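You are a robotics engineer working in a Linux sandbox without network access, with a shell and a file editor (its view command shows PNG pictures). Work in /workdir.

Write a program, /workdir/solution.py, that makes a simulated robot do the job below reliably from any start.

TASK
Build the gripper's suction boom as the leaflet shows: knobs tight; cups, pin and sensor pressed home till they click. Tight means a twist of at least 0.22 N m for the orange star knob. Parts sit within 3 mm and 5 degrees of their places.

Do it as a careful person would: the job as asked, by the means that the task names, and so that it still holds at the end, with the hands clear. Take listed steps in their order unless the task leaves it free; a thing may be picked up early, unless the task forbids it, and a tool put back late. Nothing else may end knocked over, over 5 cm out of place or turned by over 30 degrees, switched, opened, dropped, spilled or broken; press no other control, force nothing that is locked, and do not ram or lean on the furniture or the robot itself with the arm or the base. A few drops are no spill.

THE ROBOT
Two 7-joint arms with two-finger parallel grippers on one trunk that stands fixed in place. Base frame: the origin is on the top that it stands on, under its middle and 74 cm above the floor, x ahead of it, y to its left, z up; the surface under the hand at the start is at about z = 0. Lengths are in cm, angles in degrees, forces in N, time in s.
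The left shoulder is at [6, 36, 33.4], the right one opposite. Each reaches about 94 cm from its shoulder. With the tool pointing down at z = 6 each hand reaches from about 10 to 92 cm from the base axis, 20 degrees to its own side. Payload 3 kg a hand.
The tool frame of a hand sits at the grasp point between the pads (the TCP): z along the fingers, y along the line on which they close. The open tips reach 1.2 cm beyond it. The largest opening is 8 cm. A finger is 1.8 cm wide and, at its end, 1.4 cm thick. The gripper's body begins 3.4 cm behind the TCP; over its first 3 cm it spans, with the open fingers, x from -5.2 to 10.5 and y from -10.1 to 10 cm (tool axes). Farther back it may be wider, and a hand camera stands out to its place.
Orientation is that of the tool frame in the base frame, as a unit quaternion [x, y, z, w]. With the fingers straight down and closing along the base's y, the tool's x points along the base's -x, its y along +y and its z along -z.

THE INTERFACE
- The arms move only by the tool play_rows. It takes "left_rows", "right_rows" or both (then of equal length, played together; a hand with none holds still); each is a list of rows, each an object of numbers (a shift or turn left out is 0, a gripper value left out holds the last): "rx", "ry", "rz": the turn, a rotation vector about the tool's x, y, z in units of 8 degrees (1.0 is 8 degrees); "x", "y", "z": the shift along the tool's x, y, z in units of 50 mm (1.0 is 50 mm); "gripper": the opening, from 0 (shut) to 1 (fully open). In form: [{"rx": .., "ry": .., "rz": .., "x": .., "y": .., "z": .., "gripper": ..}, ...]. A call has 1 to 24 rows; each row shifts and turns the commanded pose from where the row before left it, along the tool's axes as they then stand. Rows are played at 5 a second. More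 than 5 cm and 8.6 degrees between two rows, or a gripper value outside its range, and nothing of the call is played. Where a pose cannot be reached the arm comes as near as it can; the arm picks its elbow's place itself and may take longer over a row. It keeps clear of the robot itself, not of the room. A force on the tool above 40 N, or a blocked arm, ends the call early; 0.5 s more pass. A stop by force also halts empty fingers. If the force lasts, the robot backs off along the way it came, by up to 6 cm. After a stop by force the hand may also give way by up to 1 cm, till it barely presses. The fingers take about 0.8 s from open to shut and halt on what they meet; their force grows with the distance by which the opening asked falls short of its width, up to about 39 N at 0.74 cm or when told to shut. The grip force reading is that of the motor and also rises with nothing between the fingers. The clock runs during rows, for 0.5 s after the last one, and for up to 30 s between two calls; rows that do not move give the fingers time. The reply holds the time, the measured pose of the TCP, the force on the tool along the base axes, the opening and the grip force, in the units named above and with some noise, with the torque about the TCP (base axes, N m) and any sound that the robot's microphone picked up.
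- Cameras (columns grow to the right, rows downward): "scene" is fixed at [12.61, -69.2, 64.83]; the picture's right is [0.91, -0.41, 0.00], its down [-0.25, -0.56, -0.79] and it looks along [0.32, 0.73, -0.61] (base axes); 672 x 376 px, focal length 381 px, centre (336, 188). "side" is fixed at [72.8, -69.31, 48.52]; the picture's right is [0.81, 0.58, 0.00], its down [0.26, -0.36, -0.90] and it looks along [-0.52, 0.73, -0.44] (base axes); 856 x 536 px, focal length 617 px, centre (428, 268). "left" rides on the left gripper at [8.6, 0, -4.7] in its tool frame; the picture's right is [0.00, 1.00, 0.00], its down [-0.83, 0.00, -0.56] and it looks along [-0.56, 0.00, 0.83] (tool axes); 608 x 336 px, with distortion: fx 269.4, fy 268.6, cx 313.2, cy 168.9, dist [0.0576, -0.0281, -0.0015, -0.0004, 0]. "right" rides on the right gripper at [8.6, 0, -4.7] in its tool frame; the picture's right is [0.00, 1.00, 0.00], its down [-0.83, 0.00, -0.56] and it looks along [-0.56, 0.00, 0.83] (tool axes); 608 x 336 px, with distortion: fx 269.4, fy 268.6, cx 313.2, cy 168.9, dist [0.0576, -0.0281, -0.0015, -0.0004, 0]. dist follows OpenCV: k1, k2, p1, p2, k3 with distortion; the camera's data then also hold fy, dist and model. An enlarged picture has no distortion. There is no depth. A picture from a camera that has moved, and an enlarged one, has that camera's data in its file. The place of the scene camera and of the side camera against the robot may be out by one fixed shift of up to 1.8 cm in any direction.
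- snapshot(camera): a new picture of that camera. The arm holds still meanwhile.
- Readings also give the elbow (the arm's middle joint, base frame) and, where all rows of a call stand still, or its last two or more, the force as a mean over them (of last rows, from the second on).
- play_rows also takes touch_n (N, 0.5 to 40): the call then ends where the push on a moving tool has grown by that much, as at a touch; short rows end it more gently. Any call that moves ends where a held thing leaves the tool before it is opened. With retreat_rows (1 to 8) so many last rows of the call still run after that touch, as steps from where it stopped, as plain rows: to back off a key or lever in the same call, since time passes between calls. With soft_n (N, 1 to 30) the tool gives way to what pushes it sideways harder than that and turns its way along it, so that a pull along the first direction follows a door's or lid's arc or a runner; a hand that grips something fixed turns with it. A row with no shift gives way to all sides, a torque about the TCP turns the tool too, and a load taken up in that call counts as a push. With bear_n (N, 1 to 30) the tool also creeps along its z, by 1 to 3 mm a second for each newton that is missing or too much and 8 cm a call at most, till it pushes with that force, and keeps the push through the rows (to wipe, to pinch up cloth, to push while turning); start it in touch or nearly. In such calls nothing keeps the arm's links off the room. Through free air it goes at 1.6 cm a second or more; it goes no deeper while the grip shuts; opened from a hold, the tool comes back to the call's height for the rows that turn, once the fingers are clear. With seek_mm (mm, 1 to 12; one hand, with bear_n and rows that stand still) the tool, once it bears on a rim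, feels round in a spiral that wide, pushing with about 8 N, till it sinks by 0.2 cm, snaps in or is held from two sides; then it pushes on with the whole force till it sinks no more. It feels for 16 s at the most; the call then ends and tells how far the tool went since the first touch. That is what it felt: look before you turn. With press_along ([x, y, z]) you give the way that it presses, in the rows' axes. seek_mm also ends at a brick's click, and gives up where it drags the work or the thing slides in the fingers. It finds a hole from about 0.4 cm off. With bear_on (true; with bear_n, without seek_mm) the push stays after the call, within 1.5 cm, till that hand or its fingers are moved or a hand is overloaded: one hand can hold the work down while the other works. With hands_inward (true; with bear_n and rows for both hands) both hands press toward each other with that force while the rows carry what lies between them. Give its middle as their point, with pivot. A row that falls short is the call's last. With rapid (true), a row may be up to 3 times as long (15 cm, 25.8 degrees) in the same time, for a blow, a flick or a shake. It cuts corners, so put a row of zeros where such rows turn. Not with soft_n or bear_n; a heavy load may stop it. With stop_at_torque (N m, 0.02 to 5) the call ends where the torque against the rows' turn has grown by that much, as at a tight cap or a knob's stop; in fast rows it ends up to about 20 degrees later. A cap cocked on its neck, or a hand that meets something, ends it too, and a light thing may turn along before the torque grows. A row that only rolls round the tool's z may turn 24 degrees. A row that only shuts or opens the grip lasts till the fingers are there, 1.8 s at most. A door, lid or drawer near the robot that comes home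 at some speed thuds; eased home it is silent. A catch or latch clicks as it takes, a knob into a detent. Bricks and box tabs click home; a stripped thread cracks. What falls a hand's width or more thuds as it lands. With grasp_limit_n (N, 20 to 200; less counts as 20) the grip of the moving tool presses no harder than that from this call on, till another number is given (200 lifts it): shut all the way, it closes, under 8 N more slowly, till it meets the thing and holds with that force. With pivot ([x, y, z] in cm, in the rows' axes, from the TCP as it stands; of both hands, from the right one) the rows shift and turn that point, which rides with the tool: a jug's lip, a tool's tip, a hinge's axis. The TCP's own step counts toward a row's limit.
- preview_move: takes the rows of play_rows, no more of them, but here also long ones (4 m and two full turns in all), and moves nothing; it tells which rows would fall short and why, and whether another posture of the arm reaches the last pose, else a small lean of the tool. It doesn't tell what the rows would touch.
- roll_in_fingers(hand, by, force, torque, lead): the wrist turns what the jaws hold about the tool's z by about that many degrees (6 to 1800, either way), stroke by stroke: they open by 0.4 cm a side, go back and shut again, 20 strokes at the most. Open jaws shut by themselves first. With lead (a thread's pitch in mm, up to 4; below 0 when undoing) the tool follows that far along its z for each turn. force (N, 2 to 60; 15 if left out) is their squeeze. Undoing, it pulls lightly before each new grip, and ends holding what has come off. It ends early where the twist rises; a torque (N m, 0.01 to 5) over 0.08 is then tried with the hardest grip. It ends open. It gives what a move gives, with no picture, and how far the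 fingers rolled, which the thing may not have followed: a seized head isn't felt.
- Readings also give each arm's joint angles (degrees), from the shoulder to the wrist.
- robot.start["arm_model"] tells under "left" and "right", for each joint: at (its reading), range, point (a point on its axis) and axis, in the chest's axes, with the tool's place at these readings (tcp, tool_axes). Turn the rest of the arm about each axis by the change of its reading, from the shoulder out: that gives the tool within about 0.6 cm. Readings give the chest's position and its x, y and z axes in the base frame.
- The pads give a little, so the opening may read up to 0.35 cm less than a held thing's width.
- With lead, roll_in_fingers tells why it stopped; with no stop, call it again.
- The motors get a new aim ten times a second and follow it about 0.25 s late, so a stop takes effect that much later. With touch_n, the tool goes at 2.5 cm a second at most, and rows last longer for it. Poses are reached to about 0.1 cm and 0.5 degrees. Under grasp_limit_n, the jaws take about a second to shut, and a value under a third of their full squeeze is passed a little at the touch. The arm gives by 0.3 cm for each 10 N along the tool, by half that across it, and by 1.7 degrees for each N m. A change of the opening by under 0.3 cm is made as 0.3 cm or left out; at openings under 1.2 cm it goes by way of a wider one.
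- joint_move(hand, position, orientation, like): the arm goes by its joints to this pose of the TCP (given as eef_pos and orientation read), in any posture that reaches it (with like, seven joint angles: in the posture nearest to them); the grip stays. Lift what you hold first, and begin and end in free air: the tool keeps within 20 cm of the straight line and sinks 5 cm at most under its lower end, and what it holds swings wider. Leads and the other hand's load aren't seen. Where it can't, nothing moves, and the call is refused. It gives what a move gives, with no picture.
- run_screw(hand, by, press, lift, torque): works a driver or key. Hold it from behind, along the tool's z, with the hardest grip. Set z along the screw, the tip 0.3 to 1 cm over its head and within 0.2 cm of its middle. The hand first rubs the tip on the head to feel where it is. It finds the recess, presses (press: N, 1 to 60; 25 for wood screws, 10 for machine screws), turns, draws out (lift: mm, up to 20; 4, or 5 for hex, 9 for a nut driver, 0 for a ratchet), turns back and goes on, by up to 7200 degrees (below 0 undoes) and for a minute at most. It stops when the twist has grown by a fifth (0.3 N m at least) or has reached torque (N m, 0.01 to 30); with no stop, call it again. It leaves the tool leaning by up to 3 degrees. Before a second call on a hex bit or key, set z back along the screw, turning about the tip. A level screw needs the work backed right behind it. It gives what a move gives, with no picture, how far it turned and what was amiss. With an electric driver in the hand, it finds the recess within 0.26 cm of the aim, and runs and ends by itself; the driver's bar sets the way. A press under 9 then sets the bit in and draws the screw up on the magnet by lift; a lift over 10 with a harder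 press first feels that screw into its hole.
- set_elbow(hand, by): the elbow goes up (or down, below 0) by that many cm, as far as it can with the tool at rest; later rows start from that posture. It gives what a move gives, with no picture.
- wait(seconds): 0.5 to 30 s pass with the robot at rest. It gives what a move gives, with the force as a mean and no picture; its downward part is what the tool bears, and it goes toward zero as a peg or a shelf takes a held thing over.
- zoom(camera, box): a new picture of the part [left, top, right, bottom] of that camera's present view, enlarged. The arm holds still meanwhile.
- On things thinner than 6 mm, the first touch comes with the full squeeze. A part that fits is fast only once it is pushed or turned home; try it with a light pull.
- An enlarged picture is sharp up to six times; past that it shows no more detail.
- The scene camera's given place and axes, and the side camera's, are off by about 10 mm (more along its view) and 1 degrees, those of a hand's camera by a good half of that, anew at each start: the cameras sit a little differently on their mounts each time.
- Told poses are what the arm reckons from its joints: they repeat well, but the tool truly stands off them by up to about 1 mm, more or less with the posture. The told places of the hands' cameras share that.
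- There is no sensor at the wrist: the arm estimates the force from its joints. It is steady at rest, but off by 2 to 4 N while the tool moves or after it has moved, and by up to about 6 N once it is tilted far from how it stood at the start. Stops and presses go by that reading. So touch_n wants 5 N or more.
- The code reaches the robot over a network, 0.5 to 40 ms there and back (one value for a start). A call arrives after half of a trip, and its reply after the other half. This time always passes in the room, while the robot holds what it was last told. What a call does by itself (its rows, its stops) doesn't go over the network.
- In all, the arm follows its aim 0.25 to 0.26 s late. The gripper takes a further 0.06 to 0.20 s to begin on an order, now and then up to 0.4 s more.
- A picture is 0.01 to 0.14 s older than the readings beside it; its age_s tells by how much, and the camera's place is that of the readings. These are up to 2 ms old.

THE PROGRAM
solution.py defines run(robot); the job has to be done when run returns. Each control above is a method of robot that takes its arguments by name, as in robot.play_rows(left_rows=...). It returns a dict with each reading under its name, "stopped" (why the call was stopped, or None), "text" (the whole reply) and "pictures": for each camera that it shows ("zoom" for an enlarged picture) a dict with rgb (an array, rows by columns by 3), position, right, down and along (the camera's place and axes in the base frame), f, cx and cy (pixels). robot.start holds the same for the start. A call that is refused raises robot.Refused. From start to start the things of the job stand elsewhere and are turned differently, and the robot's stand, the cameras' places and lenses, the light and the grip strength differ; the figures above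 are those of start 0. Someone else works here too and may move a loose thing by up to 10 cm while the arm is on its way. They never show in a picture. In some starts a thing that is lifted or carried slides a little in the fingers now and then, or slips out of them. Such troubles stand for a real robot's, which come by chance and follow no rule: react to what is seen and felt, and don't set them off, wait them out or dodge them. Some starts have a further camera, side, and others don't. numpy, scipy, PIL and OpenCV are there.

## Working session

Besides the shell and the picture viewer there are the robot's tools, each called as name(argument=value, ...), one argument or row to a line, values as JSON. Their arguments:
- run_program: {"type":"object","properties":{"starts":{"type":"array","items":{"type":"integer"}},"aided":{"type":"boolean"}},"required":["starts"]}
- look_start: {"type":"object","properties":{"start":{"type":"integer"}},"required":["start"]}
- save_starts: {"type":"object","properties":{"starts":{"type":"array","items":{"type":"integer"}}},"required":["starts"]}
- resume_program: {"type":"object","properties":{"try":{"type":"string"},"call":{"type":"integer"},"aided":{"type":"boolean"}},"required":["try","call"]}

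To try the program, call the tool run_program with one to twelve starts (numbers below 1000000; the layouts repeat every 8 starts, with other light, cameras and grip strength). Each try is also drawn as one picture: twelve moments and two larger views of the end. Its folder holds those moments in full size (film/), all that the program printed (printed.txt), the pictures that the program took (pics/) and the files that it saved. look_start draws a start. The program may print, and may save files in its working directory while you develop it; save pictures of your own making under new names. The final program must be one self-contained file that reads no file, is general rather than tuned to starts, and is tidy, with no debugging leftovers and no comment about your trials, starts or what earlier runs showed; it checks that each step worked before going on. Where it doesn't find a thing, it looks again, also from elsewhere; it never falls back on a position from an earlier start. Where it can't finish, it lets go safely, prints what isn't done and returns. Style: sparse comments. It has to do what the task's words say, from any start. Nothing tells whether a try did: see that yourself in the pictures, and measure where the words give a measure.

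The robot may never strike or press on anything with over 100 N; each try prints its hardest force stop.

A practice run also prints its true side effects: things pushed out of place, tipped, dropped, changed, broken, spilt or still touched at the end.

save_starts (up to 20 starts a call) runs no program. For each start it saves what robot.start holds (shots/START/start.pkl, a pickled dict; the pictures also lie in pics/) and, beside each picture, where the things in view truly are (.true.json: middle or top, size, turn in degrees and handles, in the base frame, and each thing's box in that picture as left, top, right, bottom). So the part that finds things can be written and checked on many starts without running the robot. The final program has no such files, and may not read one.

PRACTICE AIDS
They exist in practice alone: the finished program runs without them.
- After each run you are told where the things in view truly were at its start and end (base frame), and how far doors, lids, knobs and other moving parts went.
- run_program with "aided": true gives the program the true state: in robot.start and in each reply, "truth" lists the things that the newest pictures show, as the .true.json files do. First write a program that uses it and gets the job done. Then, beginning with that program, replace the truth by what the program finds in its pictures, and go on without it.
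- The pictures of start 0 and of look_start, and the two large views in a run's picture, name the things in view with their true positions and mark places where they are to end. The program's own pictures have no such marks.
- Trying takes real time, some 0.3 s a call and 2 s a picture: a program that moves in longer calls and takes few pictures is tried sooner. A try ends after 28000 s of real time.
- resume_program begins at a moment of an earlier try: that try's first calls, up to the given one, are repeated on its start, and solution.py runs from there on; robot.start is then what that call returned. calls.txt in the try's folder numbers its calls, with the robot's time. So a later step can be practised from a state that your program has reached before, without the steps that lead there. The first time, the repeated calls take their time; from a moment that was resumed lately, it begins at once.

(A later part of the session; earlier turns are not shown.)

```bash
cd /workdir && awk '$1>=305 && $1<=345' runs/026_start0/log.txt | cut -c1-200; echo ...;  awk '$1>=545 && $1<=575' runs/026_start0/log.txt | cut -c1-200
```

```text
305 488 PIC p0305 right f 793
305 488 LAST [-0.   -0.01] [ 0.63  1.   16.35]
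305 488     truth err [-0.04 -0.04  0.  ] yaw 0.2 tilt 0 vs 0.0
306 490    r 1  [41.9, -0.89, 8.36] yaw 150 lean 0 F [-0.6, -2.0, 0.8] Tz -0.09 op 4.17 0.1 E [ 25 -30  59] sw -19  
307 493    r 13 {'touch_n': 8} [41.99, -0.83, 2.27] yaw 150 lean 0 F [-1.6, -0.9, 0.7] Tz 0.03 op 4.17 0.2 E [ 29 -28  56] sw -22  
308 494    r 2  [42.0, -0.84, 2.3] yaw 150 lean 0 F [-1.4, -1.0, 0.7] Tz 0.03 op 4.17 0.0 E [ 29 -28  56] sw -22  
309 495    r 3 {'grasp_limit_n': 200} [41.94, -0.91, 2.28] yaw 150 lean 0 F [-1.3, -1.0, 0.3] Tz 0.13 op 2.97 38.5 E [ 29 -28  56] sw -22  
310 496    r 5  [41.91, -0.84, 3.79] yaw 150 lean 0 F [-3.1, -1.8, -0.5] Tz -0.14 op 2.97 39.3 E [ 28 -29  56] sw -21  
311 498    r 4  [41.91, -0.86, 8.29] yaw 150 lean 0 F [-1.8, -2.3, -0.4] Tz -0.04 op 2.97 38.7 E [ 25 -30  59] sw -19  
313 502    r 18  [29.94, 19.41, 13.52] yaw -120 lean 0 F [-1.0, -1.6, -0.9] Tz -0.08 op 2.97 39.0 E [ 28 -23  54] sw -37  
314 503    r 3  [29.99, 19.51, 13.52] yaw -120 lean 0 F [-2.4, -1.0, 1.3] Tz -0.03 op 2.97 39.1 E [ 28 -23  54] sw -37  
315 503 PIC p0315 right f 618
315 503     truth err [0.02 0.03 0.04] yaw -0.1 tilt 0 vs 0.2
315 503 HOLD knob [0.   0.02 0.  ] [ 0.   -0.   -0.22] [ 0.46  0.92 13.35] 0.07
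315 503     truth err [0.03 0.02 0.04] yaw -0.3 tilt 0 vs 0.2
315 503 HOLD knob [-0.05  0.01  0.01] [ 0.22 -0.89 -0.04] [ 0.54  0.92 13.2 ] 0.07
315 503     truth err [0.05 0.05 0.05] yaw -0.1 tilt 0 vs 1.1
316 505    r 4  [29.96, 19.5, 11.93] yaw -120 lean 0 F [-0.8, -2.1, 0.1] Tz 0.05 op 2.97 39.0 E [ 29 -23  53] sw -38  
317 507    r 15 {'touch_n': 6.0} [29.97, 19.46, 11.17] yaw -120 lean 0 F [-1.5, -2.4, -0.4] Tz 0.12 op 2.97 39.5 E [ 29 -23  53] sw -38 stopped in row 9 (right hand): TOUCH 
317 507 HEIGHT knob 0 0.69
318 509    r 5  [29.99, 19.46, 11.49] yaw -120 lean 0 F [-2.9, 0.0, -1.0] Tz 0.02 op 2.97 39.2 E [ 29 -23  53] sw -38  
318 509 PULL 0.32
319 510    r 2  [29.96, 19.45, 11.16] yaw -120 lean 0 F [-2.6, 0.3, -0.7] Tz 0.01 op 2.97 38.8 E [ 29 -23  53] sw -38  
320 511    r 3  [29.93, 19.49, 11.91] yaw -120 lean 0 F [-2.1, -1.8, 0.2] Tz -0.26 op 2.97 39.1 E [ 29 -23  53] sw -38  
321 512    r 2  [29.92, 19.62, 11.88] yaw -120 lean 0 F [-3.4, -0.9, 0.3] Tz -0.06 op 2.97 39.0 E [ 29 -23  53] sw -38  
322 514    r 15 {'touch_n': 6.0} [29.96, 19.47, 11.22] yaw -120 lean 0 F [-0.8, -0.9, 2.4] Tz 0.25 op 2.97 38.7 E [ 29 -23  53] sw -38 stopped in row 8 (right hand): TOUCH 
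322 514 HEIGHT knob 1 0.74
323 515    r 5  [29.94, 19.63, 11.53] yaw -120 lean 0 F [0.5, -1.8, 0.6] Tz -0.01 op 2.97 39.0 E [ 29 -23  53] sw -38  
323 515 PULL 0.31
324 516    r 2  [29.97, 19.55, 11.28] yaw -120 lean 0 F [0.4, -3.7, 4.4] Tz 0.27 op 2.97 39.5 E [ 29 -23  53] sw -38  
325 517    r 3  [29.94, 19.55, 11.87] yaw -120 lean 0 F [-0.9, -1.7, 0.5] Tz 0.04 op 2.97 39.2 E [ 29 -23  53] sw -38  
326 518    r 2  [29.94, 19.55, 11.86] yaw -120 lean 0 F [-0.9, -1.8, 0.4] Tz 0.04 op 2.97 38.6 E [ 29 -23  53] sw -38  
327 520    r 15 {'touch_n': 6.0} [30.01, 19.51, 11.29] yaw -120 lean 0 F [0.5, -1.4, 1.5] Tz -0.09 op 2.97 39.4 E [ 29 -23  53] sw -38 stopped in row 9 (right hand): TOUCH 
327 520 HEIGHT knob 2 0.81
328 522    r 5  [30.0, 19.5, 11.58] yaw -120 lean 0 F [-1.2, -1.1, -0.4] Tz -0.23 op 2.97 38.6 E [ 29 -23  53] sw -38  
328 522 PULL 0.29
329 523    r 2  [29.98, 19.51, 11.31] yaw -120 lean 0 F [-1.8, -2.7, 0.3] Tz 0.03 op 2.97 39.2 E [ 29 -22  53] sw -38  
330 524    r 2  [30.0, 19.47, 11.89] yaw -120 lean 0 F [-0.8, -1.8, -1.4] Tz -0.03 op 2.97 39.0 E [ 29 -23  53] sw -38  
331 525    r 4  [29.97, 19.49, 13.49] yaw -120 lean 0 F [-0.5, -1.1, -1.1] Tz 0.03 op 2.97 38.7 E [ 28 -23  54] sw -37  
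332 525 PIC p0332 right f 618
332 525     truth err [0.01 0.   0.11] yaw 0.1 tilt 0 vs 0.2
332 525 HOLD knob [ 0. -0.  0.] [-0.    0.    0.03] [ 0.16  0.89 13.5 ] 0.17
332 525     truth err [0.01 0.01 0.11] yaw 0.1 tilt 0 vs 0.2
332 525 HOLD knob [ 0.02 -0.02 -0.15] [ 0.35 -0.58  0.08] [ 0.51  0.9  13.95] 0.17
332 525     truth err [-0.01 -0.02 -0.04] yaw 0.2 tilt 0 vs 0.7
332 525 SLID
333 527    r 3  [30.07, 19.63, 12.04] yaw -120 lean 1 F [-1.5, -1.2, -0.1] Tz 0.13 op 2.97 38.7 E [ 29 -23  53] sw -38  
334 529    r 15 {'touch_n': 6.0} [30.03, 19.56, 11.47] yaw -120 lean 1 F [-1.8, -3.1, 0.4] Tz 0.12 op 2.97 38.8 E [ 29 -23  53] sw -38 stopped in row 7 (right hand): TOUCH 
334 529 HEIGHT knob 3 0.84
335 530    r 5  [30.06, 19.63, 11.79] yaw -120 lean 1 F [-1.9, -2.4, 0.1] Tz 0.02 op 2.97 38.9 E [ 29 -23  53] sw -38  
335 530 PULL 0.32
336 531    r 2  [30.06, 19.62, 11.48] yaw -120 lean 1 F [-2.4, -1.5, -0.1] Tz 0.01 op 2.97 39.1 E [ 29 -23  53] sw -38  
337 532    r 2  [30.05, 19.61, 12.02] yaw -120 lean 1 F [-2.8, -0.7, -0.9] Tz -0.19 op 2.97 38.5 E [ 29 -23  53] sw -38  
338 533    r 2  [29.83, 19.55, 11.99] yaw -120 lean 1 F [-0.9, -0.4, -0.3] Tz 0.04 op 2.97 38.6 E [ 28 -23  53] sw -38  
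339 535    r 15 {'touch_n': 6.0} [30.01, 19.52, 11.48] yaw -120 lean 1 F [0.8, -3.2, 0.3] Tz 0.02 op 2.97 39.1 E [ 29 -23  53] sw -38 stopped in row 7 (right hand): TOUCH 
339 535 HEIGHT knob 4 0.85
340 537    r 5  [29.87, 19.58, 11.84] yaw -120 lean 1 F [-1.3, -0.9, 0.1] Tz 0.06 op 2.97 39.1 E [ 29 -23  53] sw -38  
340 537 PULL 0.36
341 538    r 2  [29.95, 19.61, 11.68] yaw -120 lean 1 F [-1.2, -1.9, 4.2] Tz 0.17 op 2.97 39.5 E [ 29 -23  53] sw -38  
342 538    r 2  [29.81, 19.58, 12.01] yaw -120 lean 1 F [-0.5, -1.0, 0.3] Tz -0.18 op 2.97 39.2 E [ 28 -23  53] sw -38  
343 539    r 2  [30.06, 19.46, 12.08] yaw -120 lean 1 F [-3.2, 1.1, -1.1] Tz -0.08 op 2.97 38.7 E [ 28 -23  53] sw -38  
344 541    r 15 {'touch_n': 6.0} [30.07, 19.45, 11.67] yaw -120 lean 1 F [-3.3, -0.8, 1.9] Tz 0.05 op 2.97 39.3 E [ 29 -23  53] sw -38 stopped in row 7 (right hand): TOUCH 
344 541 HEIGHT knob 5 1.04
345 543    r 5  [30.03, 19.43, 12.01] yaw -120 lean 1 F [-2.4, -1.5, 0.6] Tz -0.07 op 2.97 39.1 E [ 28 -23  53] sw -38  
345 543 PULL 0.34
...
545 825    r 5  [42.11, -0.81, 3.78] yaw -171 lean 0 F [-1.8, -2.0, 0.0] Tz -0.07 op 3.29 38.7 E [ 23 -23  58] sw -6  
546 826    r 4  [42.1, -0.83, 8.24] yaw -171 lean 0 F [-0.4, -0.8, -0.2] Tz -0.02 op 3.29 39.0 E [ 21 -25  60] sw -6  
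548 830    r 14  [30.02, 19.6, 13.48] yaw -121 lean 0 F [-3.1, -2.8, -0.9] Tz 0.03 op 3.29 39.0 E [ 20 -19  58] sw -14  
549 831    r 3  [30.01, 19.51, 13.48] yaw -120 lean 0 F [-3.9, -1.7, -1.7] Tz 0.01 op 3.29 38.8 E [ 20 -19  58] sw -14  
550 831 PIC p0550 right f 626
550 831     truth err [-0.02 -0.03  0.01] yaw 0.2 tilt 0 vs 0.1
550 831 HOLD knob [ 0.    0.03 -0.  ] [ 0.   0.  -0.1] [ 0.44  0.93 14.4 ] 0.07
550 831     truth err [ 0.   -0.05  0.01] yaw 0.1 tilt 0 vs 0.1
550 831 HOLD knob [ 0.04  0.03 -0.04] [ 0.03 -0.27 -0.16] [ 0.49  0.93 14.4 ] 0.07
550 831     truth err [-0.02 -0.09 -0.03] yaw 0.0 tilt 0 vs 0.2
551 833    r 4  [30.02, 19.56, 11.96] yaw -120 lean 0 F [-1.1, -1.7, 0.6] Tz 0.1 op 3.29 39.2 E [ 20 -19  57] sw -15  
552 835    r 15 {'touch_n': 6.0} [30.03, 19.54, 11.12] yaw -120 lean 0 F [-0.9, -2.2, -0.6] Tz 0.26 op 3.25 38.9 E [ 20 -18  57] sw -14 stopped in row 10 (right hand): TOUCH 
552 835 HEIGHT knob 0 0.65
553 837    r 5  [29.99, 19.53, 11.46] yaw -120 lean 0 F [-1.3, -1.0, 0.7] Tz 0.02 op 3.25 39.4 E [ 20 -18  57] sw -14  
553 837 PULL 0.34
554 838    r 2  [30.0, 19.54, 11.12] yaw -120 lean 0 F [-1.0, -2.0, 2.3] Tz -0.01 op 3.25 38.9 E [ 20 -18  57] sw -14  
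555 839    r 3  [29.98, 19.56, 11.85] yaw -120 lean 0 F [0.2, -1.1, 0.0] Tz 0.06 op 3.25 38.8 E [ 20 -19  57] sw -14  
556 840    r 2  [29.88, 19.59, 11.85] yaw -120 lean 0 F [-0.2, -1.0, 0.4] Tz 0.07 op 3.25 38.9 E [ 20 -19  57] sw -14  
557 842    r 15 {'touch_n': 6.0} [30.01, 19.49, 11.25] yaw -120 lean 0 F [-0.3, -3.2, 1.6] Tz 0.17 op 3.22 38.8 E [ 20 -18  57] sw -14 stopped in row 8 (right hand): TOUCH 
557 842 HEIGHT knob 1 0.78
558 843    r 5  [29.85, 19.71, 11.55] yaw -120 lean 0 F [-1.9, -1.0, 0.1] Tz -0.22 op 3.22 39.3 E [ 20 -18  57] sw -14  
558 843 PULL 0.3
559 844    r 2  [29.89, 19.67, 11.29] yaw -120 lean 0 F [-2.4, -0.8, 1.1] Tz 0.08 op 3.22 39.4 E [ 20 -18  57] sw -14  
560 845    r 3  [29.89, 19.64, 11.91] yaw -120 lean 0 F [-0.7, 0.1, -0.2] Tz -0.17 op 3.22 39.2 E [ 20 -19  57] sw -14  
561 846    r 2  [29.85, 19.56, 11.92] yaw -120 lean 0 F [-0.9, -0.6, 1.5] Tz -0.09 op 3.22 39.5 E [ 20 -19  57] sw -14  
562 848    r 15 {'touch_n': 6.0} [29.96, 19.45, 11.38] yaw -120 lean 0 F [1.1, -1.9, 1.3] Tz 0.09 op 2.97 38.8 E [ 20 -18  57] sw -14 stopped in row 6 (right hand): TOUCH 
562 848 HEIGHT knob 2 0.91
563 850    r 5  [29.96, 19.46, 11.38] yaw -120 lean 0 F [0.4, -3.8, -4.0] Tz 0.05 op 2.97 38.7 E [ 20 -18  57] sw -14  
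563 850 PULL 0.0
564 850    r 2  [29.96, 19.46, 11.38] yaw -120 lean 0 F [-0.1, -6.7, 1.9] Tz 0.09 op 2.97 39.2 E [ 20 -18  57] sw -14  
565 852    r 3 {'grasp_limit_n': 24} [29.96, 19.46, 11.38] yaw -120 lean 0 F [-0.8, -6.9, 2.8] Tz 0.1 op 2.97 24.7 E [ 20 -18  57] sw -14  
566 854    r 10  [29.96, 19.5, 11.35] yaw 160 lean 0 F [-1.6, -2.4, 0.7] Tz -0.01 op 2.97 23.9 E [ 17 -17  58] sw -6  
567 855    r 3  [29.96, 19.5, 11.35] yaw 160 lean 0 F [-1.8, -2.5, 1.0] Tz 0.01 op 4.48 0.0 E [ 17 -17  58] sw -6  
568 858    r 10  [29.85, 19.55, 11.41] yaw -120 lean 0 F [-0.8, -0.9, 0.0] Tz 0.0 op 4.48 0.1 E [ 20 -18  57] sw -14  
569 860    r 3 {'grasp_limit_n': 24} [30.0, 19.46, 11.41] yaw -120 lean 0 F [1.3, -2.1, -0.4] Tz -0.07 op 3.25 20.3 E [ 20 -18  57] sw -14  
570 863    r 15  [30.0, 19.5, 11.36] yaw 119 lean 0 F [3.7, 2.3, 0.0] Tz 0.2 op 3.25 20.0 E [ 16 -16  58] sw -2  
571 865    r 3  [30.01, 19.5, 11.36] yaw 119 lean 0 F [0.2, -0.1, -0.1] Tz 0.15 op 4.58 0.1 E [ 16 -16  58] sw -2  
572 869    r 15  [29.93, 19.52, 11.38] yaw -120 lean 0 F [-1.8, -0.7, 0.1] Tz -0.15 op 4.58 0.0 E [ 21 -19  57] sw -16  
573 870    r 3 {'grasp_limit_n': 24} [30.0, 19.49, 11.38] yaw -120 lean 0 F [0.8, -1.1, -0.3] Tz 0.01 op 3.25 22.8 E [ 21 -19  57] sw -16  
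574 874    r 15  [30.0, 19.49, 11.33] yaw 120 lean 0 F [3.3, 1.7, 0.5] Tz -0.05 op 3.25 22.3 E [ 16 -16  58] sw -2  
575 876    r 3  [30.01, 19.5, 11.33] yaw 119 lean 0 F [-0.2, -1.8, 0.7] Tz -0.07 op 4.55 0.1 E [ 16 -16  58] sw -3  
```

```bash
cd /workdir && cat dev/x5.py; ls runs; ls dev dev_ctx4
```

```text
import re
def run(robot):
    robot = Spy(robot); SPY.append(robot)
    job = Job(robot); L, R = job.hands
    for mover, idle in ((R, L), (L, R)):
        for park in ((38, 40, 36), (30, 0, 62), (30, 25, 62), (30, 50, 62)):
            mover.go(mover.arc(mover.aim, mover.from_polar(50, -10 * mover.outward, 30)))
            goal = idle.from_polar(park[0], park[1] * idle.outward, park[2])
            idle.go(idle.arc(idle.aim, goal))
            out = []
            for bearing in (0, 25, 50):
                for z in (11, 3):
                    row = []
                    for yaw in (0, 45, 90, 135, 180):
                        b = -bearing * idle.outward
                        poses = [frame(*idle.shoulder[:2], z, b) @ frame(r, yaw=-yaw * mover.outward) @ DOWN for r in range(31, 12, -1)]
                        lead = mover.arc(mover.aim, poses[0]); lead = [lead[k] for k in np.linspace(0, len(lead) - 1, 6).astype(int)[1:-1]]
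                        t = robot.r.preview_move(**{mover.side + '_rows': mover.rows(lead + poses)})['text']
                        m = re.search(r'fall short: row (\d+).*?\(row \d+: ([^;]*)', t, re.S)
                        row.append('%d%s' % (31 - (int(m[1]) - 5) + 1, '' if 'other arm' in m[2] else '?') if m else '<13')
                    out.append('b%d z%d ' % (bearing, z) + ' '.join(row))
            print(mover.side, park, idle.reading('elbow'), ' | '.join(out))
        mover.go(mover.arc(mover.aim, mover.from_polar(50, -10 * mover.outward, 30))); 
        mover.go(mover.arc(mover.aim, mover.from_polar(30, 0, 62)))
002_start0
003_start0
004_start0
004_start1
004_start2
004_start3
004_start4
004_start5
004_start6
004_start7
005_start0
006_start0
007_start0
008_start0
009_start0
010_start0
011_start0
012_start0
013_start1
013_start2
013_start3
013_start4
013_start5
013_start6
013_start7
013_start8
014_start0
015_start0
016_start3
017_start3
018_start3
019_start3
020_start0
020_start3
021_start0
021_start3
022_start0
022_start1
022_start11
022_start2
022_start4
022_start5
022_start6
022_start7
023_start2
024_start1
025_start2
026_start0
026_start1
026_start10
026_start3
026_start4
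026_start5
026_start6
026_start7
dev:
base.py
build.sh
cal0.py
cal1.py
dbg.py
ed.py
lg.sh
m1.py
m2.py
mont.py
p1_geom.py
p2_vision.py
p3_motion.py
p4_world.py
p5_plan.py
p6_job.py
rect.py
sim.py
t1.py
t10.py
t11.py
t12.py
t13.py
t2.py
t3.py
t4.py
t5.py
t6.py
t7.py
t8.py
t9.py
t_common.py
x1.py
x2.py
x3.py
x4.py
x5.py

dev_ctx4:
base.py
build.sh
cal0.py
cal1.py
dbg.py
lg.sh
m1.py
m2.py
mont.py
p1_geom.py
p2_vision.py
p3_motion.py
p4_world.py
p5_plan.py
p6_job.py
rect.py
sim.py
t1.py
t10.py
t11.py
t2.py
t3.py
t4.py
t5.py
t6.py
t7.py
t8.py
t9.py
t_common.py
x1.py
x2.py
x3.py
x4.py
```

```bash
cd /workdir && ls runs/026_start0 | grep -v pkl | head; sed -n '320,326p' runs/026_start0/calls.txt | cut -c1-600; cat runs/024_start1/log.txt | cut -c1-200 | head -40; cat runs/025_start2/log.txt | cut -c1-200 | head -40
```

```text
calls.txt
film
film.png
log.txt
pics
printed.txt
solution.py
320 510.8 s play_rows
321 511.7 s play_rows
322 513.8 s play_rows
323 515.3 s play_rows
324 516.2 s play_rows
325 517.3 s play_rows
326 518.2 s play_rows
1 4    r 15  [55.18, -27.31, 29.94] yaw 10 lean 0 F [2.5, 1.7, 0.1] Tz -0.02 op 8.0 0.1 E [ 11 -36  66] sw -1  
2 6    l 9  [35.09, 60.44, 35.98] yaw 40 lean 0 F [1.7, 0.3, -1.1] Tz 0.01 op 8.0 0.0 E [-2 32 65] sw 3  
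3 7    r 2  [55.2, -27.26, 29.94] yaw 10 lean 0 F [2.6, 0.4, -0.5] Tz -0.01 op 8.0 0.0 E [ 11 -36  66] sw -1  
4 11    l 17  [36.04, 35.94, 61.98] yaw 0 lean 0 F [1.0, 1.7, -1.5] Tz -0.05 op 8.0 0.1 E [-7 31 63] sw -10  
5 12    r 2  [55.19, -27.28, 29.97] yaw 10 lean 0 F [0.6, -0.3, -0.6] Tz -0.01 op 8.0 0.1 E [ 11 -36  66] sw -1  
6 14    l 7  [33.15, 48.66, 61.98] yaw 25 lean 0 F [1.0, -0.4, -0.4] Tz 0.15 op 8.0 0.0 E [-6 31 63] sw 1  
7 15    r 2  [55.18, -27.29, 29.97] yaw 10 lean 0 F [0.5, -0.2, -0.5] Tz 0.0 op 8.0 0.0 E [ 11 -36  66] sw -1  
8 17    l 7  [25.23, 59.0, 61.97] yaw 50 lean 0 F [1.6, -0.2, -0.3] Tz 0.05 op 8.0 0.0 E [-6 29 63] sw 10  
9 18    r 2  [55.3, -27.29, 29.97] yaw 10 lean 0 F [0.7, 0.5, -0.2] Tz 0.02 op 8.0 0.2 E [ 11 -36  66] sw -1  
10 22    r 17  [35.92, -36.0, 62.02] yaw -0 lean 0 F [0.2, -0.5, -1.3] Tz -0.12 op 8.0 0.0 E [ -7 -40  63] sw -9  
11 27    l 23  [55.22, 27.27, 30.06] yaw -10 lean 0 F [0.6, 1.5, -1.3] Tz 0.0 op 8.0 0.0 E [11 34 66] sw -2  
12 31    r 17  [35.07, -60.36, 35.92] yaw -40 lean 0 F [1.3, -0.3, -0.6] Tz 0.11 op 8.0 0.1 E [ -7 -39  63] sw -20  
13 32    l 2  [55.2, 27.29, 30.07] yaw -10 lean 0 F [0.4, 1.4, -1.2] Tz -0.03 op 8.0 0.1 E [11 34 66] sw -2  
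14 36    r 17  [35.92, -35.96, 62.01] yaw 0 lean 0 F [0.3, 0.4, -2.6] Tz -0.02 op 8.0 0.0 E [ -7 -41  63] sw -10  
15 37    l 2  [55.21, 27.32, 29.95] yaw -10 lean 0 F [1.1, 1.6, -0.4] Tz -0.04 op 8.0 0.1 E [11 34 66] sw -2  
16 39    r 7  [33.14, -48.66, 61.95] yaw -25 lean 0 F [0.0, -0.7, 0.3] Tz 0.06 op 8.0 0.0 E [ -8 -39  62] sw -20  
17 40    l 2  [55.21, 27.32, 29.96] yaw -10 lean 0 F [1.1, 1.5, -0.4] Tz -0.03 op 8.0 0.2 E [11 34 66] sw -2  
18 42    r 7  [25.15, -58.92, 61.93] yaw -50 lean 0 F [0.4, 0.7, 0.0] Tz 0.04 op 8.0 0.0 E [-11 -38  61] sw -32  
19 43    l 2  [55.28, 27.3, 30.02] yaw -10 lean 0 F [1.3, 0.6, -1.1] Tz 0.07 op 8.0 0.0 E [11 34 66] sw -2  
20 46    l 17  [35.98, 36.03, 62.01] yaw -0 lean 0 F [1.8, 0.8, -0.9] Tz 0.03 op 8.0 0.1 E [-7 33 63] sw -7  cat: runs/025_start2/log.txt: No such file or directory
```

```bash
cd /workdir && grep -n -A32 'def screw_down' dev_ctx4/p6_job.py; grep -n -A14 'HEIGHT knob' runs/022_start2/log.txt | cut -c1-200 | head -50
```

```text
346:    def screw_down(self, plan):
347-        """Turns the knob stroke by stroke until it twists the jaws apart."""
348-        hand, grasp = plan.hand, plan.grasp
349-        top, feed = hand.aim, 0.125 / 360
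350-        turned, stroke = 0, grasp.stroke - grasp.spin % 60
351-        while turned < 2700:
352-            start = shifted(top, z=-feed * turned)
353-            if turned:
354-                hand.grip(wide('knob', grasp))
355-                hand.play([start @ frame(yaw=yaw) for yaw in np.linspace(stroke, 0, stroke // 20 + 2)[1:]])
356-                stroke = grasp.stroke
357-            hand.grip(0, grasp_limit_n=24)
358-            snug = hand.opening
359-            for yaws in np.linspace(0, stroke, 2 * math.ceil(stroke / 30) + 1)[1:].reshape(-1, 2):
360-                hand.play([shifted(start, z=-feed * yaw) @ frame(yaw=yaw) for yaw in yaws], rest=0)
361-                if hand.opening > snug + 0.08 and turned > 720:
362-                    log('TIGHT', turned + yaws[1], hand.opening - snug)
363-                    return
364-            turned += stroke
365-        raise Trouble('the knob did not come tight')
366-
367-    def mount(self, plan):
368-        kind = plan.part.kind
369-        self.take(plan)
370-        self.insert(plan)
371-        if kind == 'knob':
372-            self.screw_down(plan)
373-        elif kind in ('cup', 'sensor', 'pin'):
374-            self.press_home(plan)
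375-        self.let_go(plan, self.world.fitted)
376-
377-    def relocate(self, plan):
378-        if plan.grasp.use == 'drag':
452:394 659 HEIGHT knob 0 0.68
453-395 660    r 3 {'grasp_limit_n': 24} [30.02, 19.42, 11.17] yaw -119 lean 2 F [-3.6, -0.7, 1.8] Tz -0.03 op 3.2 20.6  
454-396 661    r 2  [30.03, 19.42, 11.14] yaw -146 lean 2 F [-2.1, -0.3, 0.8] Tz 0.13 op 3.2 20.6  
455-397 662    r 2  [30.05, 19.41, 11.12] yaw -173 lean 2 F [-3.0, 2.1, -0.3] Tz 0.17 op 3.2 20.1  
456-398 663    r 2  [30.05, 19.38, 11.1] yaw 160 lean 2 F [-2.7, -3.5, 0.0] Tz 0.06 op 3.2 19.6  
457-399 664    r 3  [30.11, 19.44, 11.17] yaw 161 lean 3 F [-1.1, -1.7, 2.2] Tz 0.02 op 4.48 0.0  
458-400 666    r 6  [30.07, 19.44, 11.13] yaw -120 lean 2 F [-2.1, -2.0, 1.2] Tz -0.04 op 4.48 0.1  
459-401 668    r 3 {'grasp_limit_n': 24} [30.01, 19.47, 11.14] yaw -120 lean 2 F [-2.8, -1.6, 1.2] Tz -0.05 op 3.14 21.2  
460-402 669    r 2  [30.06, 19.46, 11.14] yaw -150 lean 3 F [-3.0, -0.2, 1.2] Tz 0.08 op 3.1 20.4  
461-403 670    r 2  [30.09, 19.41, 11.12] yaw -180 lean 2 F [-0.4, -0.6, 0.8] Tz 0.13 op 3.07 19.6  
462-404 671    r 2  [30.08, 19.36, 11.1] yaw 150 lean 2 F [-1.8, -3.3, 0.6] Tz 0.1 op 3.07 18.9  
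463-405 672    r 2  [30.04, 19.32, 11.11] yaw 120 lean 2 F [-2.6, -5.7, 3.0] Tz 0.02 op 3.07 19.2  
464-406 674    r 3  [30.04, 19.31, 11.11] yaw 120 lean 2 F [-0.5, -1.4, 1.5] Tz 0.01 op 4.54 0.1  
465-407 676    r 8  [30.07, 19.39, 11.05] yaw -119 lean 2 F [-0.6, -1.8, 0.1] Tz 0.04 op 4.54 0.0  
466-408 677    r 3 {'grasp_limit_n': 24} [30.02, 19.45, 11.05] yaw -119 lean 2 F [-3.5, -1.4, -0.2] Tz 0.1 op 3.07 19.7  
--
604:538 861 HEIGHT knob 0 0.69
605-539 862    l 3 {'grasp_limit_n': 24} [30.09, 8.49, 11.19] yaw -0 lean 4 F [-4.3, 2.8, 3.7] Tz 0.16 op 3.01 20.6  
606-540 863    l 2  [30.09, 8.46, 11.18] yaw -30 lean 3 F [-3.5, -0.6, 0.2] Tz 0.06 op 3.01 21.0  
607-541 864    l 2  [30.07, 8.44, 11.18] yaw -60 lean 3 F [-1.8, 1.6, 0.1] Tz 0.01 op 3.01 20.5  
608-542 865    l 2  [30.03, 8.42, 11.16] yaw -90 lean 3 F [-3.9, 0.6, -1.8] Tz 0.02 op 3.01 20.3  
609-543 866    l 2  [30.0, 8.42, 11.15] yaw -120 lean 3 F [-4.2, 4.3, 4.8] Tz 0.16 op 3.01 20.1  
610-544 867    l 2  [29.98, 8.44, 11.17] yaw -150 lean 4 F [-5.5, 4.1, 6.6] Tz 0.12 op 3.01 20.2  
611-545 868    l 2  [29.97, 8.46, 11.21] yaw 180 lean 4 F [-8.0, 5.9, 6.7] Tz 0.05 op 3.01 20.4  
612-546 870    l 3  [29.96, 8.46, 11.2] yaw 180 lean 4 F [-0.6, 2.2, -0.3] Tz 0.06 op 4.19 0.1  
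613-547 872    l 11  [30.12, 8.39, 11.13] yaw 0 lean 3 F [-0.1, 2.7, -0.3] Tz 0.23 op 4.19 0.0  
614-548 874    l 3 {'grasp_limit_n': 24} [30.13, 8.49, 11.09] yaw 0 lean 3 F [0.4, 6.6, 1.8] Tz 0.22 op 3.01 21.5  
615-549 875    l 2  [30.1, 8.45, 11.11] yaw -30 lean 3 F [2.1, -0.5, 0.2] Tz 0.19 op 3.01 22.5  
616-550 877    l 2  [30.09, 8.41, 11.12] yaw -60 lean 3 F [-2.5, 3.8, 7.5] Tz 0.04 op 3.01 19.7  
617-551 878    l 2  [30.05, 8.4, 11.1] yaw -90 lean 3 F [-2.2, 3.0, 6.9] Tz 0.03 op 3.01 19.9  
618-552 878    l 2  [30.0, 8.4, 11.08] yaw -120 lean 4 F [-4.6, 2.5, 5.0] Tz 0.33 op 3.01 19.9  
--
737:663 1029 HEIGHT knob 0 0.57
738-664 1030    r 3 {'grasp_limit_n': 24} [29.97, -2.58, 11.15] yaw -180 lean 2 F [-3.7, -2.2, 2.6] Tz 0.29 op 3.3 19.8  
739-665 1031    r 2  [29.97, -2.58, 11.14] yaw 160 lean 2 F [-3.5, -0.8, 3.8] Tz 0.19 op 3.3 20.7  
740-666 1032    r 2  [29.98, -2.58, 11.14] yaw 140 lean 2 F [-3.2, 1.7, 2.8] Tz 0.17 op 3.3 20.3  
741-667 1034    r 3  [29.98, -2.58, 11.13] yaw 140 lean 2 F [-0.5, -1.1, 1.7] Tz 0.19 op 4.48 0.1  
742-668 1035    r 4  [30.11, -2.61, 11.15] yaw -180 lean 2 F [-1.2, -2.8, 1.4] Tz 0.05 op 4.48 0.2  
743-669 1037    r 3 {'grasp_limit_n': 24} [30.12, -2.61, 11.15] yaw -180 lean 2 F [-1.3, -2.7, 1.6] Tz 0.05 op 3.01 19.7  
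744-670 1038    r 2  [30.13, -2.68, 11.11] yaw 150 lean 2 F [-2.3, -6.6, 4.2] Tz 0.23 op 3.01 19.3  
745-671 1038    r 2  [30.05, -2.74, 11.1] yaw 120 lean 2 F [-1.1, -6.6, 5.1] Tz 0.24 op 3.01 19.9  
746-672 1040    r 3  [30.04, -2.74, 11.1] yaw 120 lean 2 F [0.1, -1.4, 1.3] Tz 0.23 op 4.51 0.2  
747-673 1042    r 5  [30.09, -2.58, 11.16] yaw -180 lean 2 F [-1.8, -1.4, 0.8] Tz 0.03 op 4.51 0.1  
748-674 1044    r 3 {'grasp_limit_n': 24} [30.09, -2.59, 11.15] yaw -180 lean 2 F [-1.7, -1.4, 0.9] Tz 0.06 op 3.01 19.5  
749-675 1045    r 2  [30.1, -2.68, 11.12] yaw 150 lean 2 F [-1.1, -3.9, 2.8] Tz 0.18 op 3.01 19.9  
750-676 1046    r 2  [30.06, -2.73, 11.1] yaw 120 lean 2 F [-2.3, -5.6, 3.5] Tz 0.15 op 3.01 19.5  
751-677 1047    r 3  [30.06, -2.59, 11.11] yaw 120 lean 2 F [-1.1, -2.3, 1.2] Tz 0.27 op 4.51 0.0  
--
930:847 1284 HEIGHT knob 0 0.56
931-848 1285    r 3 {'grasp_limit_n': 24} [29.9, -13.93, 11.03] yaw 59 lean 1 F [-0.8, -1.9, 2.3] Tz 0.31 op 3.3 20.2  
```

```bash
cd /workdir && p(){ echo "== $1"; awk -v a=$2 -v b=$3 '$1>=a && $1<=b' runs/026_start$1/log.txt | grep -v PIC | sed -e 's/ E \[.*sw -\?[0-9]*//' | cut -c1-170; }; p 4 488 497; p 5 671 684;  p 5 866 876; p 10 593 600
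```

```text
== 4
488 755    r 16  [30.02, 24.44, 13.62] yaw -120 lean 0 F [0.5, 0.6, 1.0] Tz -0.02 op 3.13 27.9  
489 756    r 3  [30.02, 24.43, 13.59] yaw -120 lean 0 F [0.4, 0.7, 0.8] Tz 0.0 op 3.13 28.1  
490 756     truth err [0.03 0.01 0.05] yaw 0.0 tilt 0 vs 0.2
490 756 HOLD knob [ 0.   -0.01  0.  ] [-0.   -0.   -0.13] [ 0.34  0.99 18.3 ] 0.08
490 756     truth err [0.02 0.02 0.05] yaw -0.1 tilt 0 vs 0.2
490 756 HOLD knob [-0.07 -0.01  0.01] [-0.01 -0.82 -0.11] [ 0.49  0.99 18.3 ] 0.08
490 756     truth err [0.04 0.07 0.06] yaw -0.1 tilt 0 vs 0.9
491 758    r 4  [30.02, 24.44, 11.96] yaw -120 lean 0 F [-0.6, 1.8, 1.4] Tz 0.07 op 3.13 28.1  
492 761    r 15 {'touch_n': 6.0} [29.98, 24.48, 11.21] yaw -120 lean 0 F [-0.8, 1.9, 1.4] Tz 0.39 op 3.13 28.2 stopped in row 9 (right hand): TOUCH 
492 761 HEIGHT knob 0 0.67
493 762    r 5  [29.98, 24.48, 11.22] yaw -120 lean 0 F [0.4, 4.9, -4.8] Tz 0.4 op 3.13 27.7  
493 762 PULL 0.01
494 763    r 2  [29.98, 24.48, 11.22] yaw -120 lean 0 F [-0.7, 4.9, 1.0] Tz 0.4 op 3.13 27.9  
495 764    r 3 {'grasp_limit_n': 24} [29.98, 24.48, 11.22] yaw -120 lean 0 F [-0.6, 5.4, 0.6] Tz 0.37 op 3.1 28.2  
496 767    r 9  [29.97, 24.51, 11.2] yaw 170 lean 0 F [-2.3, 4.6, 1.7] Tz 0.04 op 3.1 27.8  
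497 768    r 3  [29.97, 24.51, 11.2] yaw 170 lean 0 F [-0.1, 1.9, 1.3] Tz -0.06 op 4.4 0.1  
== 5
671 1089     truth err [ 0.21 -0.02  0.09] yaw -1.4 tilt 0 vs 0.3
671 1089 HOLD knob [-0.    0.02  0.  ] [-0.    0.   -0.02] [ 0.33  0.98 17.85] 0.21
671 1089     truth err [ 0.21 -0.03  0.09] yaw -1.4 tilt 0 vs 0.3
671 1089 HOLD knob [ 0.16  0.01 -0.13] [ 0.13 -0.21  0.21] [ 0.54  0.98 17.55] 0.21
671 1089     truth err [ 0.05 -0.02 -0.03] yaw -1.2 tilt 0 vs 0.1
671 1089 SLID
672 1091    r 3  [30.03, 9.65, 12.19] yaw 180 lean 1 F [1.3, 0.7, -1.2] Tz 0.28 op 2.98 33.6  
673 1093    r 15 {'touch_n': 6.0} [30.14, 9.46, 11.56] yaw 179 lean 1 F [0.6, -4.8, 3.3] Tz 0.11 op 2.98 33.3 stopped in row 7 (right hand): TOUCH 
673 1093 HEIGHT knob 6 0.75
674 1094    r 5  [30.14, 9.46, 11.56] yaw 179 lean 1 F [2.2, -4.3, -5.6] Tz 0.13 op 2.98 33.2  
674 1094 PULL 0.0
675 1095    r 2  [30.14, 9.47, 11.56] yaw 179 lean 1 F [0.9, -8.9, 4.8] Tz 0.15 op 2.98 32.8  
676 1096    r 3 {'grasp_limit_n': 24} [30.14, 9.47, 11.56] yaw 179 lean 1 F [1.0, -8.8, 4.7] Tz 0.15 op 3.0 20.8  
677 1099    r 8  [30.03, 9.32, 11.56] yaw 119 lean 1 F [1.3, -7.0, 2.5] Tz 0.14 op 3.0 20.6  
678 1100    r 3  [30.03, 9.32, 11.56] yaw 119 lean 1 F [0.7, 1.2, -1.2] Tz 0.09 op 4.2 0.1  
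679 1102    r 8  [30.1, 9.65, 11.58] yaw 179 lean 2 F [-0.1, 0.3, -2.1] Tz 0.07 op 4.2 0.0  
680 1104    r 3 {'grasp_limit_n': 24} [30.13, 9.45, 11.52] yaw 179 lean 1 F [0.0, -7.6, -1.0] Tz 0.12 op 3.0 19.4  
681 1106    r 8  [30.03, 9.31, 11.5] yaw 119 lean 1 F [0.8, -4.8, -2.4] Tz 0.08 op 3.0 19.5  
682 1108    r 3  [30.03, 9.3, 11.49] yaw 119 lean 1 F [-0.1, 2.2, -2.8] Tz 0.07 op 4.2 0.1  
683 1110    r 8  [30.11, 9.68, 11.62] yaw 179 lean 1 F [1.9, 0.2, -2.9] Tz 0.03 op 4.2 0.0  
684 1112    r 3 {'grasp_limit_n': 24} [30.13, 9.47, 11.55] yaw 179 lean 1 F [-1.4, -7.1, 1.2] Tz 0.11 op 3.0 21.1  
== 5
866 1457    r 3 {'grasp_limit_n': 24} [30.85, 9.38, 11.64] yaw 179 lean 1 F [0.7, 2.2, -0.3] Tz -0.02 op 3.17 19.6  
867 1458    r 4  [30.84, 8.97, 11.57] yaw 150 lean 1 F [0.1, -3.4, 0.4] Tz 0.36 op 3.02 18.5  
868 1460    r 4  [30.73, 8.1, 11.42] yaw 120 lean 1 F [-1.1, -29.4, 5.5] Tz 0.51 op 2.59 18.1  
869 1462    r 3  [30.95, 7.87, 11.42] yaw 120 lean 2 F [-0.5, 0.0, -0.3] Tz 0.03 op 4.18 0.1  
870 1464    r 8  [30.75, 9.21, 11.55] yaw 179 lean 1 F [0.3, -0.4, -1.9] Tz 0.12 op 4.18 0.0  
871 1467    r 3 {'grasp_limit_n': 24} [30.81, 9.39, 11.61] yaw 179 lean 1 F [0.2, 4.7, -2.2] Tz -0.19 op 3.17 19.9  
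872 1468    r 4  [30.83, 9.0, 11.58] yaw 150 lean 1 F [-1.8, -2.2, -1.1] Tz 0.39 op 3.02 17.8  
873 1470    r 4  [30.76, 8.1, 11.44] yaw 119 lean 1 F [-3.4, -30.4, 6.6] Tz 0.43 op 2.62 18.3  
874 1472    r 3  [30.92, 7.83, 11.49] yaw 119 lean 2 F [-1.0, 1.3, -1.3] Tz -0.06 op 4.2 0.1  
875 1474    r 6  [30.72, 9.08, 16.59] yaw 119 lean 1 F [0.1, 0.5, -1.8] Tz -0.22 op 4.2 0.1  
875 1474 TROUBLE the knob did not come tight
== 10
593 895    r 11  [30.03, 19.34, 13.55] yaw -121 lean 0 F [0.9, 0.4, 1.1] Tz 0.21 op 3.0 26.2  
594 896    r 3  [30.04, 19.34, 13.55] yaw -121 lean 0 F [0.8, 0.4, 1.1] Tz 0.19 op 3.0 25.9  
595 896     truth err [-0.05 -0.04 -0.02] yaw -0.3 tilt 0 vs 0.3
595 896 HOLD knob [-0.  0. -0.] [ 0.   -0.   -0.03] [ 0.36  1.   17.4 ] 0.11
595 896     truth err [-0.05 -0.04 -0.02] yaw -0.3 tilt 0 vs 0.3
595 896 HOLD knob [-0.09 -0.01  0.03] [ 0.1  -0.75 -0.06] [ 0.49  1.   17.25] 0.11
595 896     truth err [-0.01  0.03  0.01] yaw -0.3 tilt 0 vs 0.8
596 898    r 4  [30.06, 19.38, 11.92] yaw -120 lean 0 F [0.7, 0.2, 0.1] Tz 0.12 op 3.0 25.7  
597 901    r 15 {'touch_n': 6.0} [29.95, 19.48, 11.3] yaw -120 lean 0 F [-0.3, 5.7, -0.4] Tz 0.09 op 2.97 26.7 stopped in row 10 (right hand): TOUCH 
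597 901 HEIGHT knob 0 0.83
598 903    r 5  [29.95, 19.48, 11.31] yaw -120 lean 0 F [-0.4, 9.4, -7.8] Tz 0.08 op 2.97 25.9  
598 903 PULL 0.01
599 904    r 2  [29.95, 19.48, 11.3] yaw -120 lean 0 F [-1.6, 2.6, 0.0] Tz 0.0 op 2.97 26.1  
600 905    r 3 {'grasp_limit_n': 24} [29.95, 19.48, 11.3] yaw -120 lean 0 F [-1.6, 4.0, -1.0] Tz -0.01 op 2.97 25.6  
```

```bash
cd /workdir && cat runs/025_start2/printed.txt | cut -c1-250 | head -40; tail -45 runs/025_start2/solution.py
```

```text
 [30.01, 19.42, 11.16] [-3.6, -0.7, 1.8] 3.2  
up [30.01, 19.42, 11.16] [-2.3, 2.6, -5.0] 3.2  
down [30.0, 19.42, 11.15] [-3.5, -0.3, 1.6] 3.2  
turn [30.03, 19.42, 11.13] [-3.3, -0.8, 1.8] 3.2  
up [30.03, 19.42, 11.13] [-1.9, 3.7, -6.5] 3.2  
down [30.03, 19.42, 11.13] [-3.3, -1.3, 1.6] 3.2  
turn [30.04, 19.4, 11.11] [-2.5, 0.1, 2.3] 3.2  
up [30.04, 19.4, 11.11] [-1.3, 3.1, -4.3] 3.2  
down [30.05, 19.4, 11.11] [-2.7, -0.2, 2.5] 3.17  
turn [30.04, 19.38, 11.06] [-6.6, -3.9, 1.8] 3.17  
up [30.04, 19.38, 11.06] [-3.5, -3.3, -5.7] 3.17  
down [30.04, 19.38, 11.06] [-4.7, -6.1, 0.8] 3.17  
turn [30.01, 19.39, 11.03] [-5.5, -6.3, 1.2] 3.14  
        heading, roll = self.bearing(pose)
        cos, sin = math.cos(math.radians(heading)), math.sin(math.radians(heading))
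        (dx, x), (dy, y), (dz, z) = pose[:3, 2:].tolist()
        outward = dx * cos + dy * sin
        offset = WRIST_OFFSET / (math.hypot(dz, outward) + 1e-9)
        wrist = (x - WRIST * dx + offset * dz * cos, y - WRIST * dy + offset * dz * sin, z - WRIST * dz - offset * outward)
        span = math.dist(wrist, self.shoulder)
        roll = abs(roll + 45 * self.outward)
        if not 16.5 < span < 71 or roll > 160 or abs(heading) > 110:
            return math.inf
        return (max(0, 23 - span) * 0.6 + max(0, span - 58) * 0.15 + max(0, roll - 115) * 0.06 + roll * 0.002
                + max(0, -heading * self.outward - 70) * 0.1)

    def picture(self, things=None, border=1.0):
        """A picture of the things, enlarged, or of the whole view."""
        size = np.array(self.lens['rgb'].shape[1::-1], float)
        middle, half = size / 2, size / 2
        if things:
            local = carried(inverse(self.pose @ self.mount), np.vstack([thing.points(1.0) for thing in things]))
            depth = np.maximum(local[:, 2:], 3.0)
            pixels = local[:, :2] / depth * self.lens['f'] + (self.lens['cx'], self.lens['cy'])
            pad = border * self.lens['f'] / np.median(depth)
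            low, high = np.clip([pixels.min(0) - pad, pixels.max(0) + pad], 0, size)
            half = size / 2 * np.clip(((high - low) / size).max(), 0.2, 1)
            middle = np.clip((low + high) / 2, half, size - half)
        reply = self.robot.zoom(camera=self.side, box=np.r_[middle - half, middle + half].round().astype(int).tolist())
        data = reply['pictures']['zoom']
        tool = pose_of(self.reading('eef_pos'), axes_of(data) @ self.told_mount[:3, :3].T)
        return Picture(data, self, tool, self.opening)

    def viewing(self, point, span, yaw, tilt=-CAMERA_TILT):
        """The tool pose from which the camera looks at the point."""
        pose = frame(yaw=yaw, pitch=-tilt) @ DOWN
        return shifted(pose, *(np.asarray(point) - carried(pose @ self.mount, (0, 0, span))))

def run(robot):
    np.set_printoptions(precision=2,suppress=True)
    r=robot.start
    def show(t,r): print(t,r['right_eef_pos'],r['right_wrist_force'],r['right_opening'],(r['stopped'] or '')[:60],r.get('heard',''))
    def play(t,rows,**k): r=robot.play_rows(right_rows=rows,**k); show(t,r); return r
    show('',r)
    for k in range(4):
        play('up',[{'z':-0.02}]*3+[{}]*2)
        play('down',[{'z':0.03}]*2+[{}])
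        play('turn',[{'rz':15/8,'z':0.001}]*2)
```

```bash
cd /workdir && awk '$1>=676 && $1<=876' runs/026_start5/log.txt | grep -B1 grasp_limit | grep -v -e grasp_limit -e '^--' | awk '{print $5,$6,$7}' | tr '\n' ' '; echo; awk '$1>=565 && $1<=645' runs/026_start0/log.txt | grep -B1 grasp_limit | grep -v -e grasp_limit -e '^--' | awk '{print $5,$6,$7}' | tr '\n' ' '; echo;  awk '$1>=495 && $1<=575' runs/026_start4/log.txt | grep -B1 grasp_limit | grep -v -e grasp_limit -e '^--' | awk '{print $5,$6,$7}' | tr '\n' ' '; echo; awk '$1>=820 && $1<=845' runs/026_start5/log.txt | sed -e 's/ E \[.*sw -\?[0-9]*//' | cut -c1-150
```

```text
[30.1, 9.65, 11.58] [30.11, 9.68, 11.62] [30.06, 9.62, 11.6] [30.15, 9.64, 11.6] [30.13, 9.68, 11.56] [30.12, 9.67, 11.5] [30.24, 9.64, 11.6] [30.24, 9.6, 11.59] [30.25, 9.58, 11.58] [30.25, 9.58, 11.57] [30.24, 9.59, 11.61] [30.29, 9.56, 11.57] [30.33, 9.49, 11.57] [30.34, 9.51, 11.59] [30.33, 9.55, 11.62] [30.33, 9.52, 11.62] [30.33, 9.49, 11.58] [30.39, 9.45, 11.57] [30.43, 9.49, 11.61] [30.45, 9.48, 11.6] [30.46, 9.47, 11.61] [30.46, 9.48, 11.58] [30.47, 9.4, 11.6] [30.47, 9.45, 11.59] [30.51, 9.43, 11.63] [30.52, 9.43, 11.57] [30.5, 9.43, 11.59] [30.54, 9.36, 11.59] [30.54, 9.35, 11.57] [30.56, 9.38, 11.55] [30.61, 9.33, 11.56] [30.65, 9.35, 11.57] [30.56, 9.33, 11.61] [30.61, 9.33, 11.61] [30.73, 9.3, 11.59] [30.75, 9.33, 11.6] [30.71, 9.28, 11.61] [30.7, 9.33, 11.61] [30.77, 9.3, 11.62] [30.75, 9.21, 11.58] [30.75, 9.29, 11.59] [30.79, 9.23, 11.6] [30.85, 9.23, 11.6] [30.75, 9.21, 11.55] 
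[29.85, 19.55, 11.41] [29.93, 19.52, 11.38] [29.92, 19.52, 11.37] [29.95, 19.56, 11.36] [29.95, 19.56, 11.36] [29.95, 19.55, 11.37] [29.99, 19.52, 11.43] [30.02, 19.55, 11.35] [30.03, 19.52, 11.37] [30.02, 19.56, 11.39] [30.07, 19.56, 11.35] [30.07, 19.55, 11.35] [30.12, 19.55, 11.37] [30.07, 19.57, 11.39] [30.15, 19.56, 11.39] [30.17, 19.49, 11.43] 
[30.05, 24.48, 11.23] [30.08, 24.4, 11.23] [30.01, 24.43, 11.26] [30.01, 24.41, 11.22] [30.12, 24.38, 11.22] [30.09, 24.43, 11.2] [30.04, 24.43, 11.24] [30.05, 24.45, 11.21] [30.07, 24.41, 11.21] [30.1, 24.4, 11.26] [30.0, 24.45, 11.17] [30.02, 24.45, 11.23] [30.1, 24.43, 11.22] [30.04, 24.44, 11.22] [30.09, 24.43, 11.15] [30.08, 24.43, 11.22] 
820 1369    r 8  [30.61, 9.33, 11.61] yaw 180 lean 1 F [-0.5, 0.5, -1.9] Tz 0.02 op 4.15 0.0  
821 1371    r 3 {'grasp_limit_n': 24} [30.67, 9.41, 11.61] yaw 179 lean 2 F [1.1, 4.9, -0.9] Tz -0.11 op 3.22 19.9  
822 1372    r 4  [30.65, 9.08, 11.54] yaw 150 lean 1 F [1.0, -4.6, 0.2] Tz 0.53 op 3.05 19.8  
823 1374    r 4  [30.66, 8.2, 11.44] yaw 120 lean 1 F [0.2, -29.6, 5.2] Tz 0.51 op 2.76 19.6  
824 1376    r 3  [30.87, 8.0, 11.44] yaw 119 lean 2 F [0.1, 0.6, -3.8] Tz 0.08 op 4.15 0.0  
825 1378    r 8  [30.73, 9.3, 11.59] yaw 179 lean 1 F [-1.2, -0.4, -1.5] Tz 0.1 op 4.15 0.0  
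826 1380    r 3 {'grasp_limit_n': 24} [30.73, 9.4, 11.58] yaw 179 lean 2 F [1.0, 3.6, -1.8] Tz 0.0 op 3.19 19.0  
827 1382    r 4  [30.69, 9.07, 11.55] yaw 150 lean 1 F [0.9, -3.3, 1.0] Tz 0.44 op 3.05 20.5  
828 1383    r 4  [30.69, 8.15, 11.46] yaw 119 lean 1 F [0.3, -30.5, 5.5] Tz 0.5 op 2.69 19.2  
829 1386    r 3  [30.9, 7.91, 11.46] yaw 119 lean 1 F [0.2, 2.5, -1.7] Tz 0.12 op 4.15 0.2  
830 1388    r 8  [30.75, 9.33, 11.6] yaw 179 lean 1 F [0.5, 0.3, -2.2] Tz 0.1 op 4.15 0.1  
831 1390    r 3 {'grasp_limit_n': 24} [30.68, 9.39, 11.61] yaw 179 lean 1 F [3.4, 2.7, -2.1] Tz -0.15 op 3.19 19.2  
832 1391    r 4  [30.67, 9.06, 11.54] yaw 150 lean 1 F [-0.2, -4.2, 0.4] Tz 0.45 op 3.05 20.8  
833 1393    r 4  [30.66, 8.19, 11.46] yaw 119 lean 2 F [-2.5, -29.0, 5.5] Tz 0.5 op 2.74 19.7  
834 1395    r 3  [30.81, 7.97, 11.44] yaw 119 lean 2 F [0.9, -0.3, -0.8] Tz 0.1 op 4.2 0.1  
835 1397    r 8  [30.71, 9.28, 11.61] yaw 180 lean 2 F [-1.6, -0.7, -2.1] Tz 0.09 op 4.2 0.0  
836 1399    r 3 {'grasp_limit_n': 24} [30.75, 9.4, 11.61] yaw 179 lean 1 F [0.9, 2.5, -3.0] Tz 0.0 op 3.19 20.1  
837 1400    r 4  [30.68, 9.06, 11.53] yaw 150 lean 1 F [-1.3, -2.7, 0.4] Tz 0.39 op 3.05 19.1  
838 1402    r 4  [30.68, 8.14, 11.43] yaw 120 lean 1 F [-0.7, -30.2, 5.2] Tz 0.52 op 2.71 19.2  
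839 1405    r 3  [30.82, 7.97, 11.42] yaw 119 lean 2 F [-0.9, 0.3, -1.8] Tz 0.14 op 4.15 0.1  
840 1407    r 8  [30.7, 9.33, 11.61] yaw 180 lean 1 F [1.6, -1.2, -1.3] Tz 0.05 op 4.15 0.1  
841 1409    r 3 {'grasp_limit_n': 24} [30.69, 9.41, 11.61] yaw 179 lean 2 F [1.1, 4.3, -0.8] Tz -0.13 op 3.22 19.2  
842 1410    r 4  [30.73, 9.04, 11.54] yaw 150 lean 1 F [1.4, -3.7, -1.3] Tz 0.33 op 3.02 19.5  
843 1412    r 4  [30.71, 8.14, 11.44] yaw 120 lean 1 F [-1.4, -28.1, 5.9] Tz 0.47 op 2.66 19.3  
844 1414    r 3  [30.88, 7.87, 11.41] yaw 119 lean 1 F [-0.4, 0.2, -2.3] Tz -0.03 op 4.18 0.0  
845 1416    r 8  [30.77, 9.3, 11.62] yaw 180 lean 1 F [-0.8, 0.2, -2.8] Tz 0.11 op 4.18 0.1  
```

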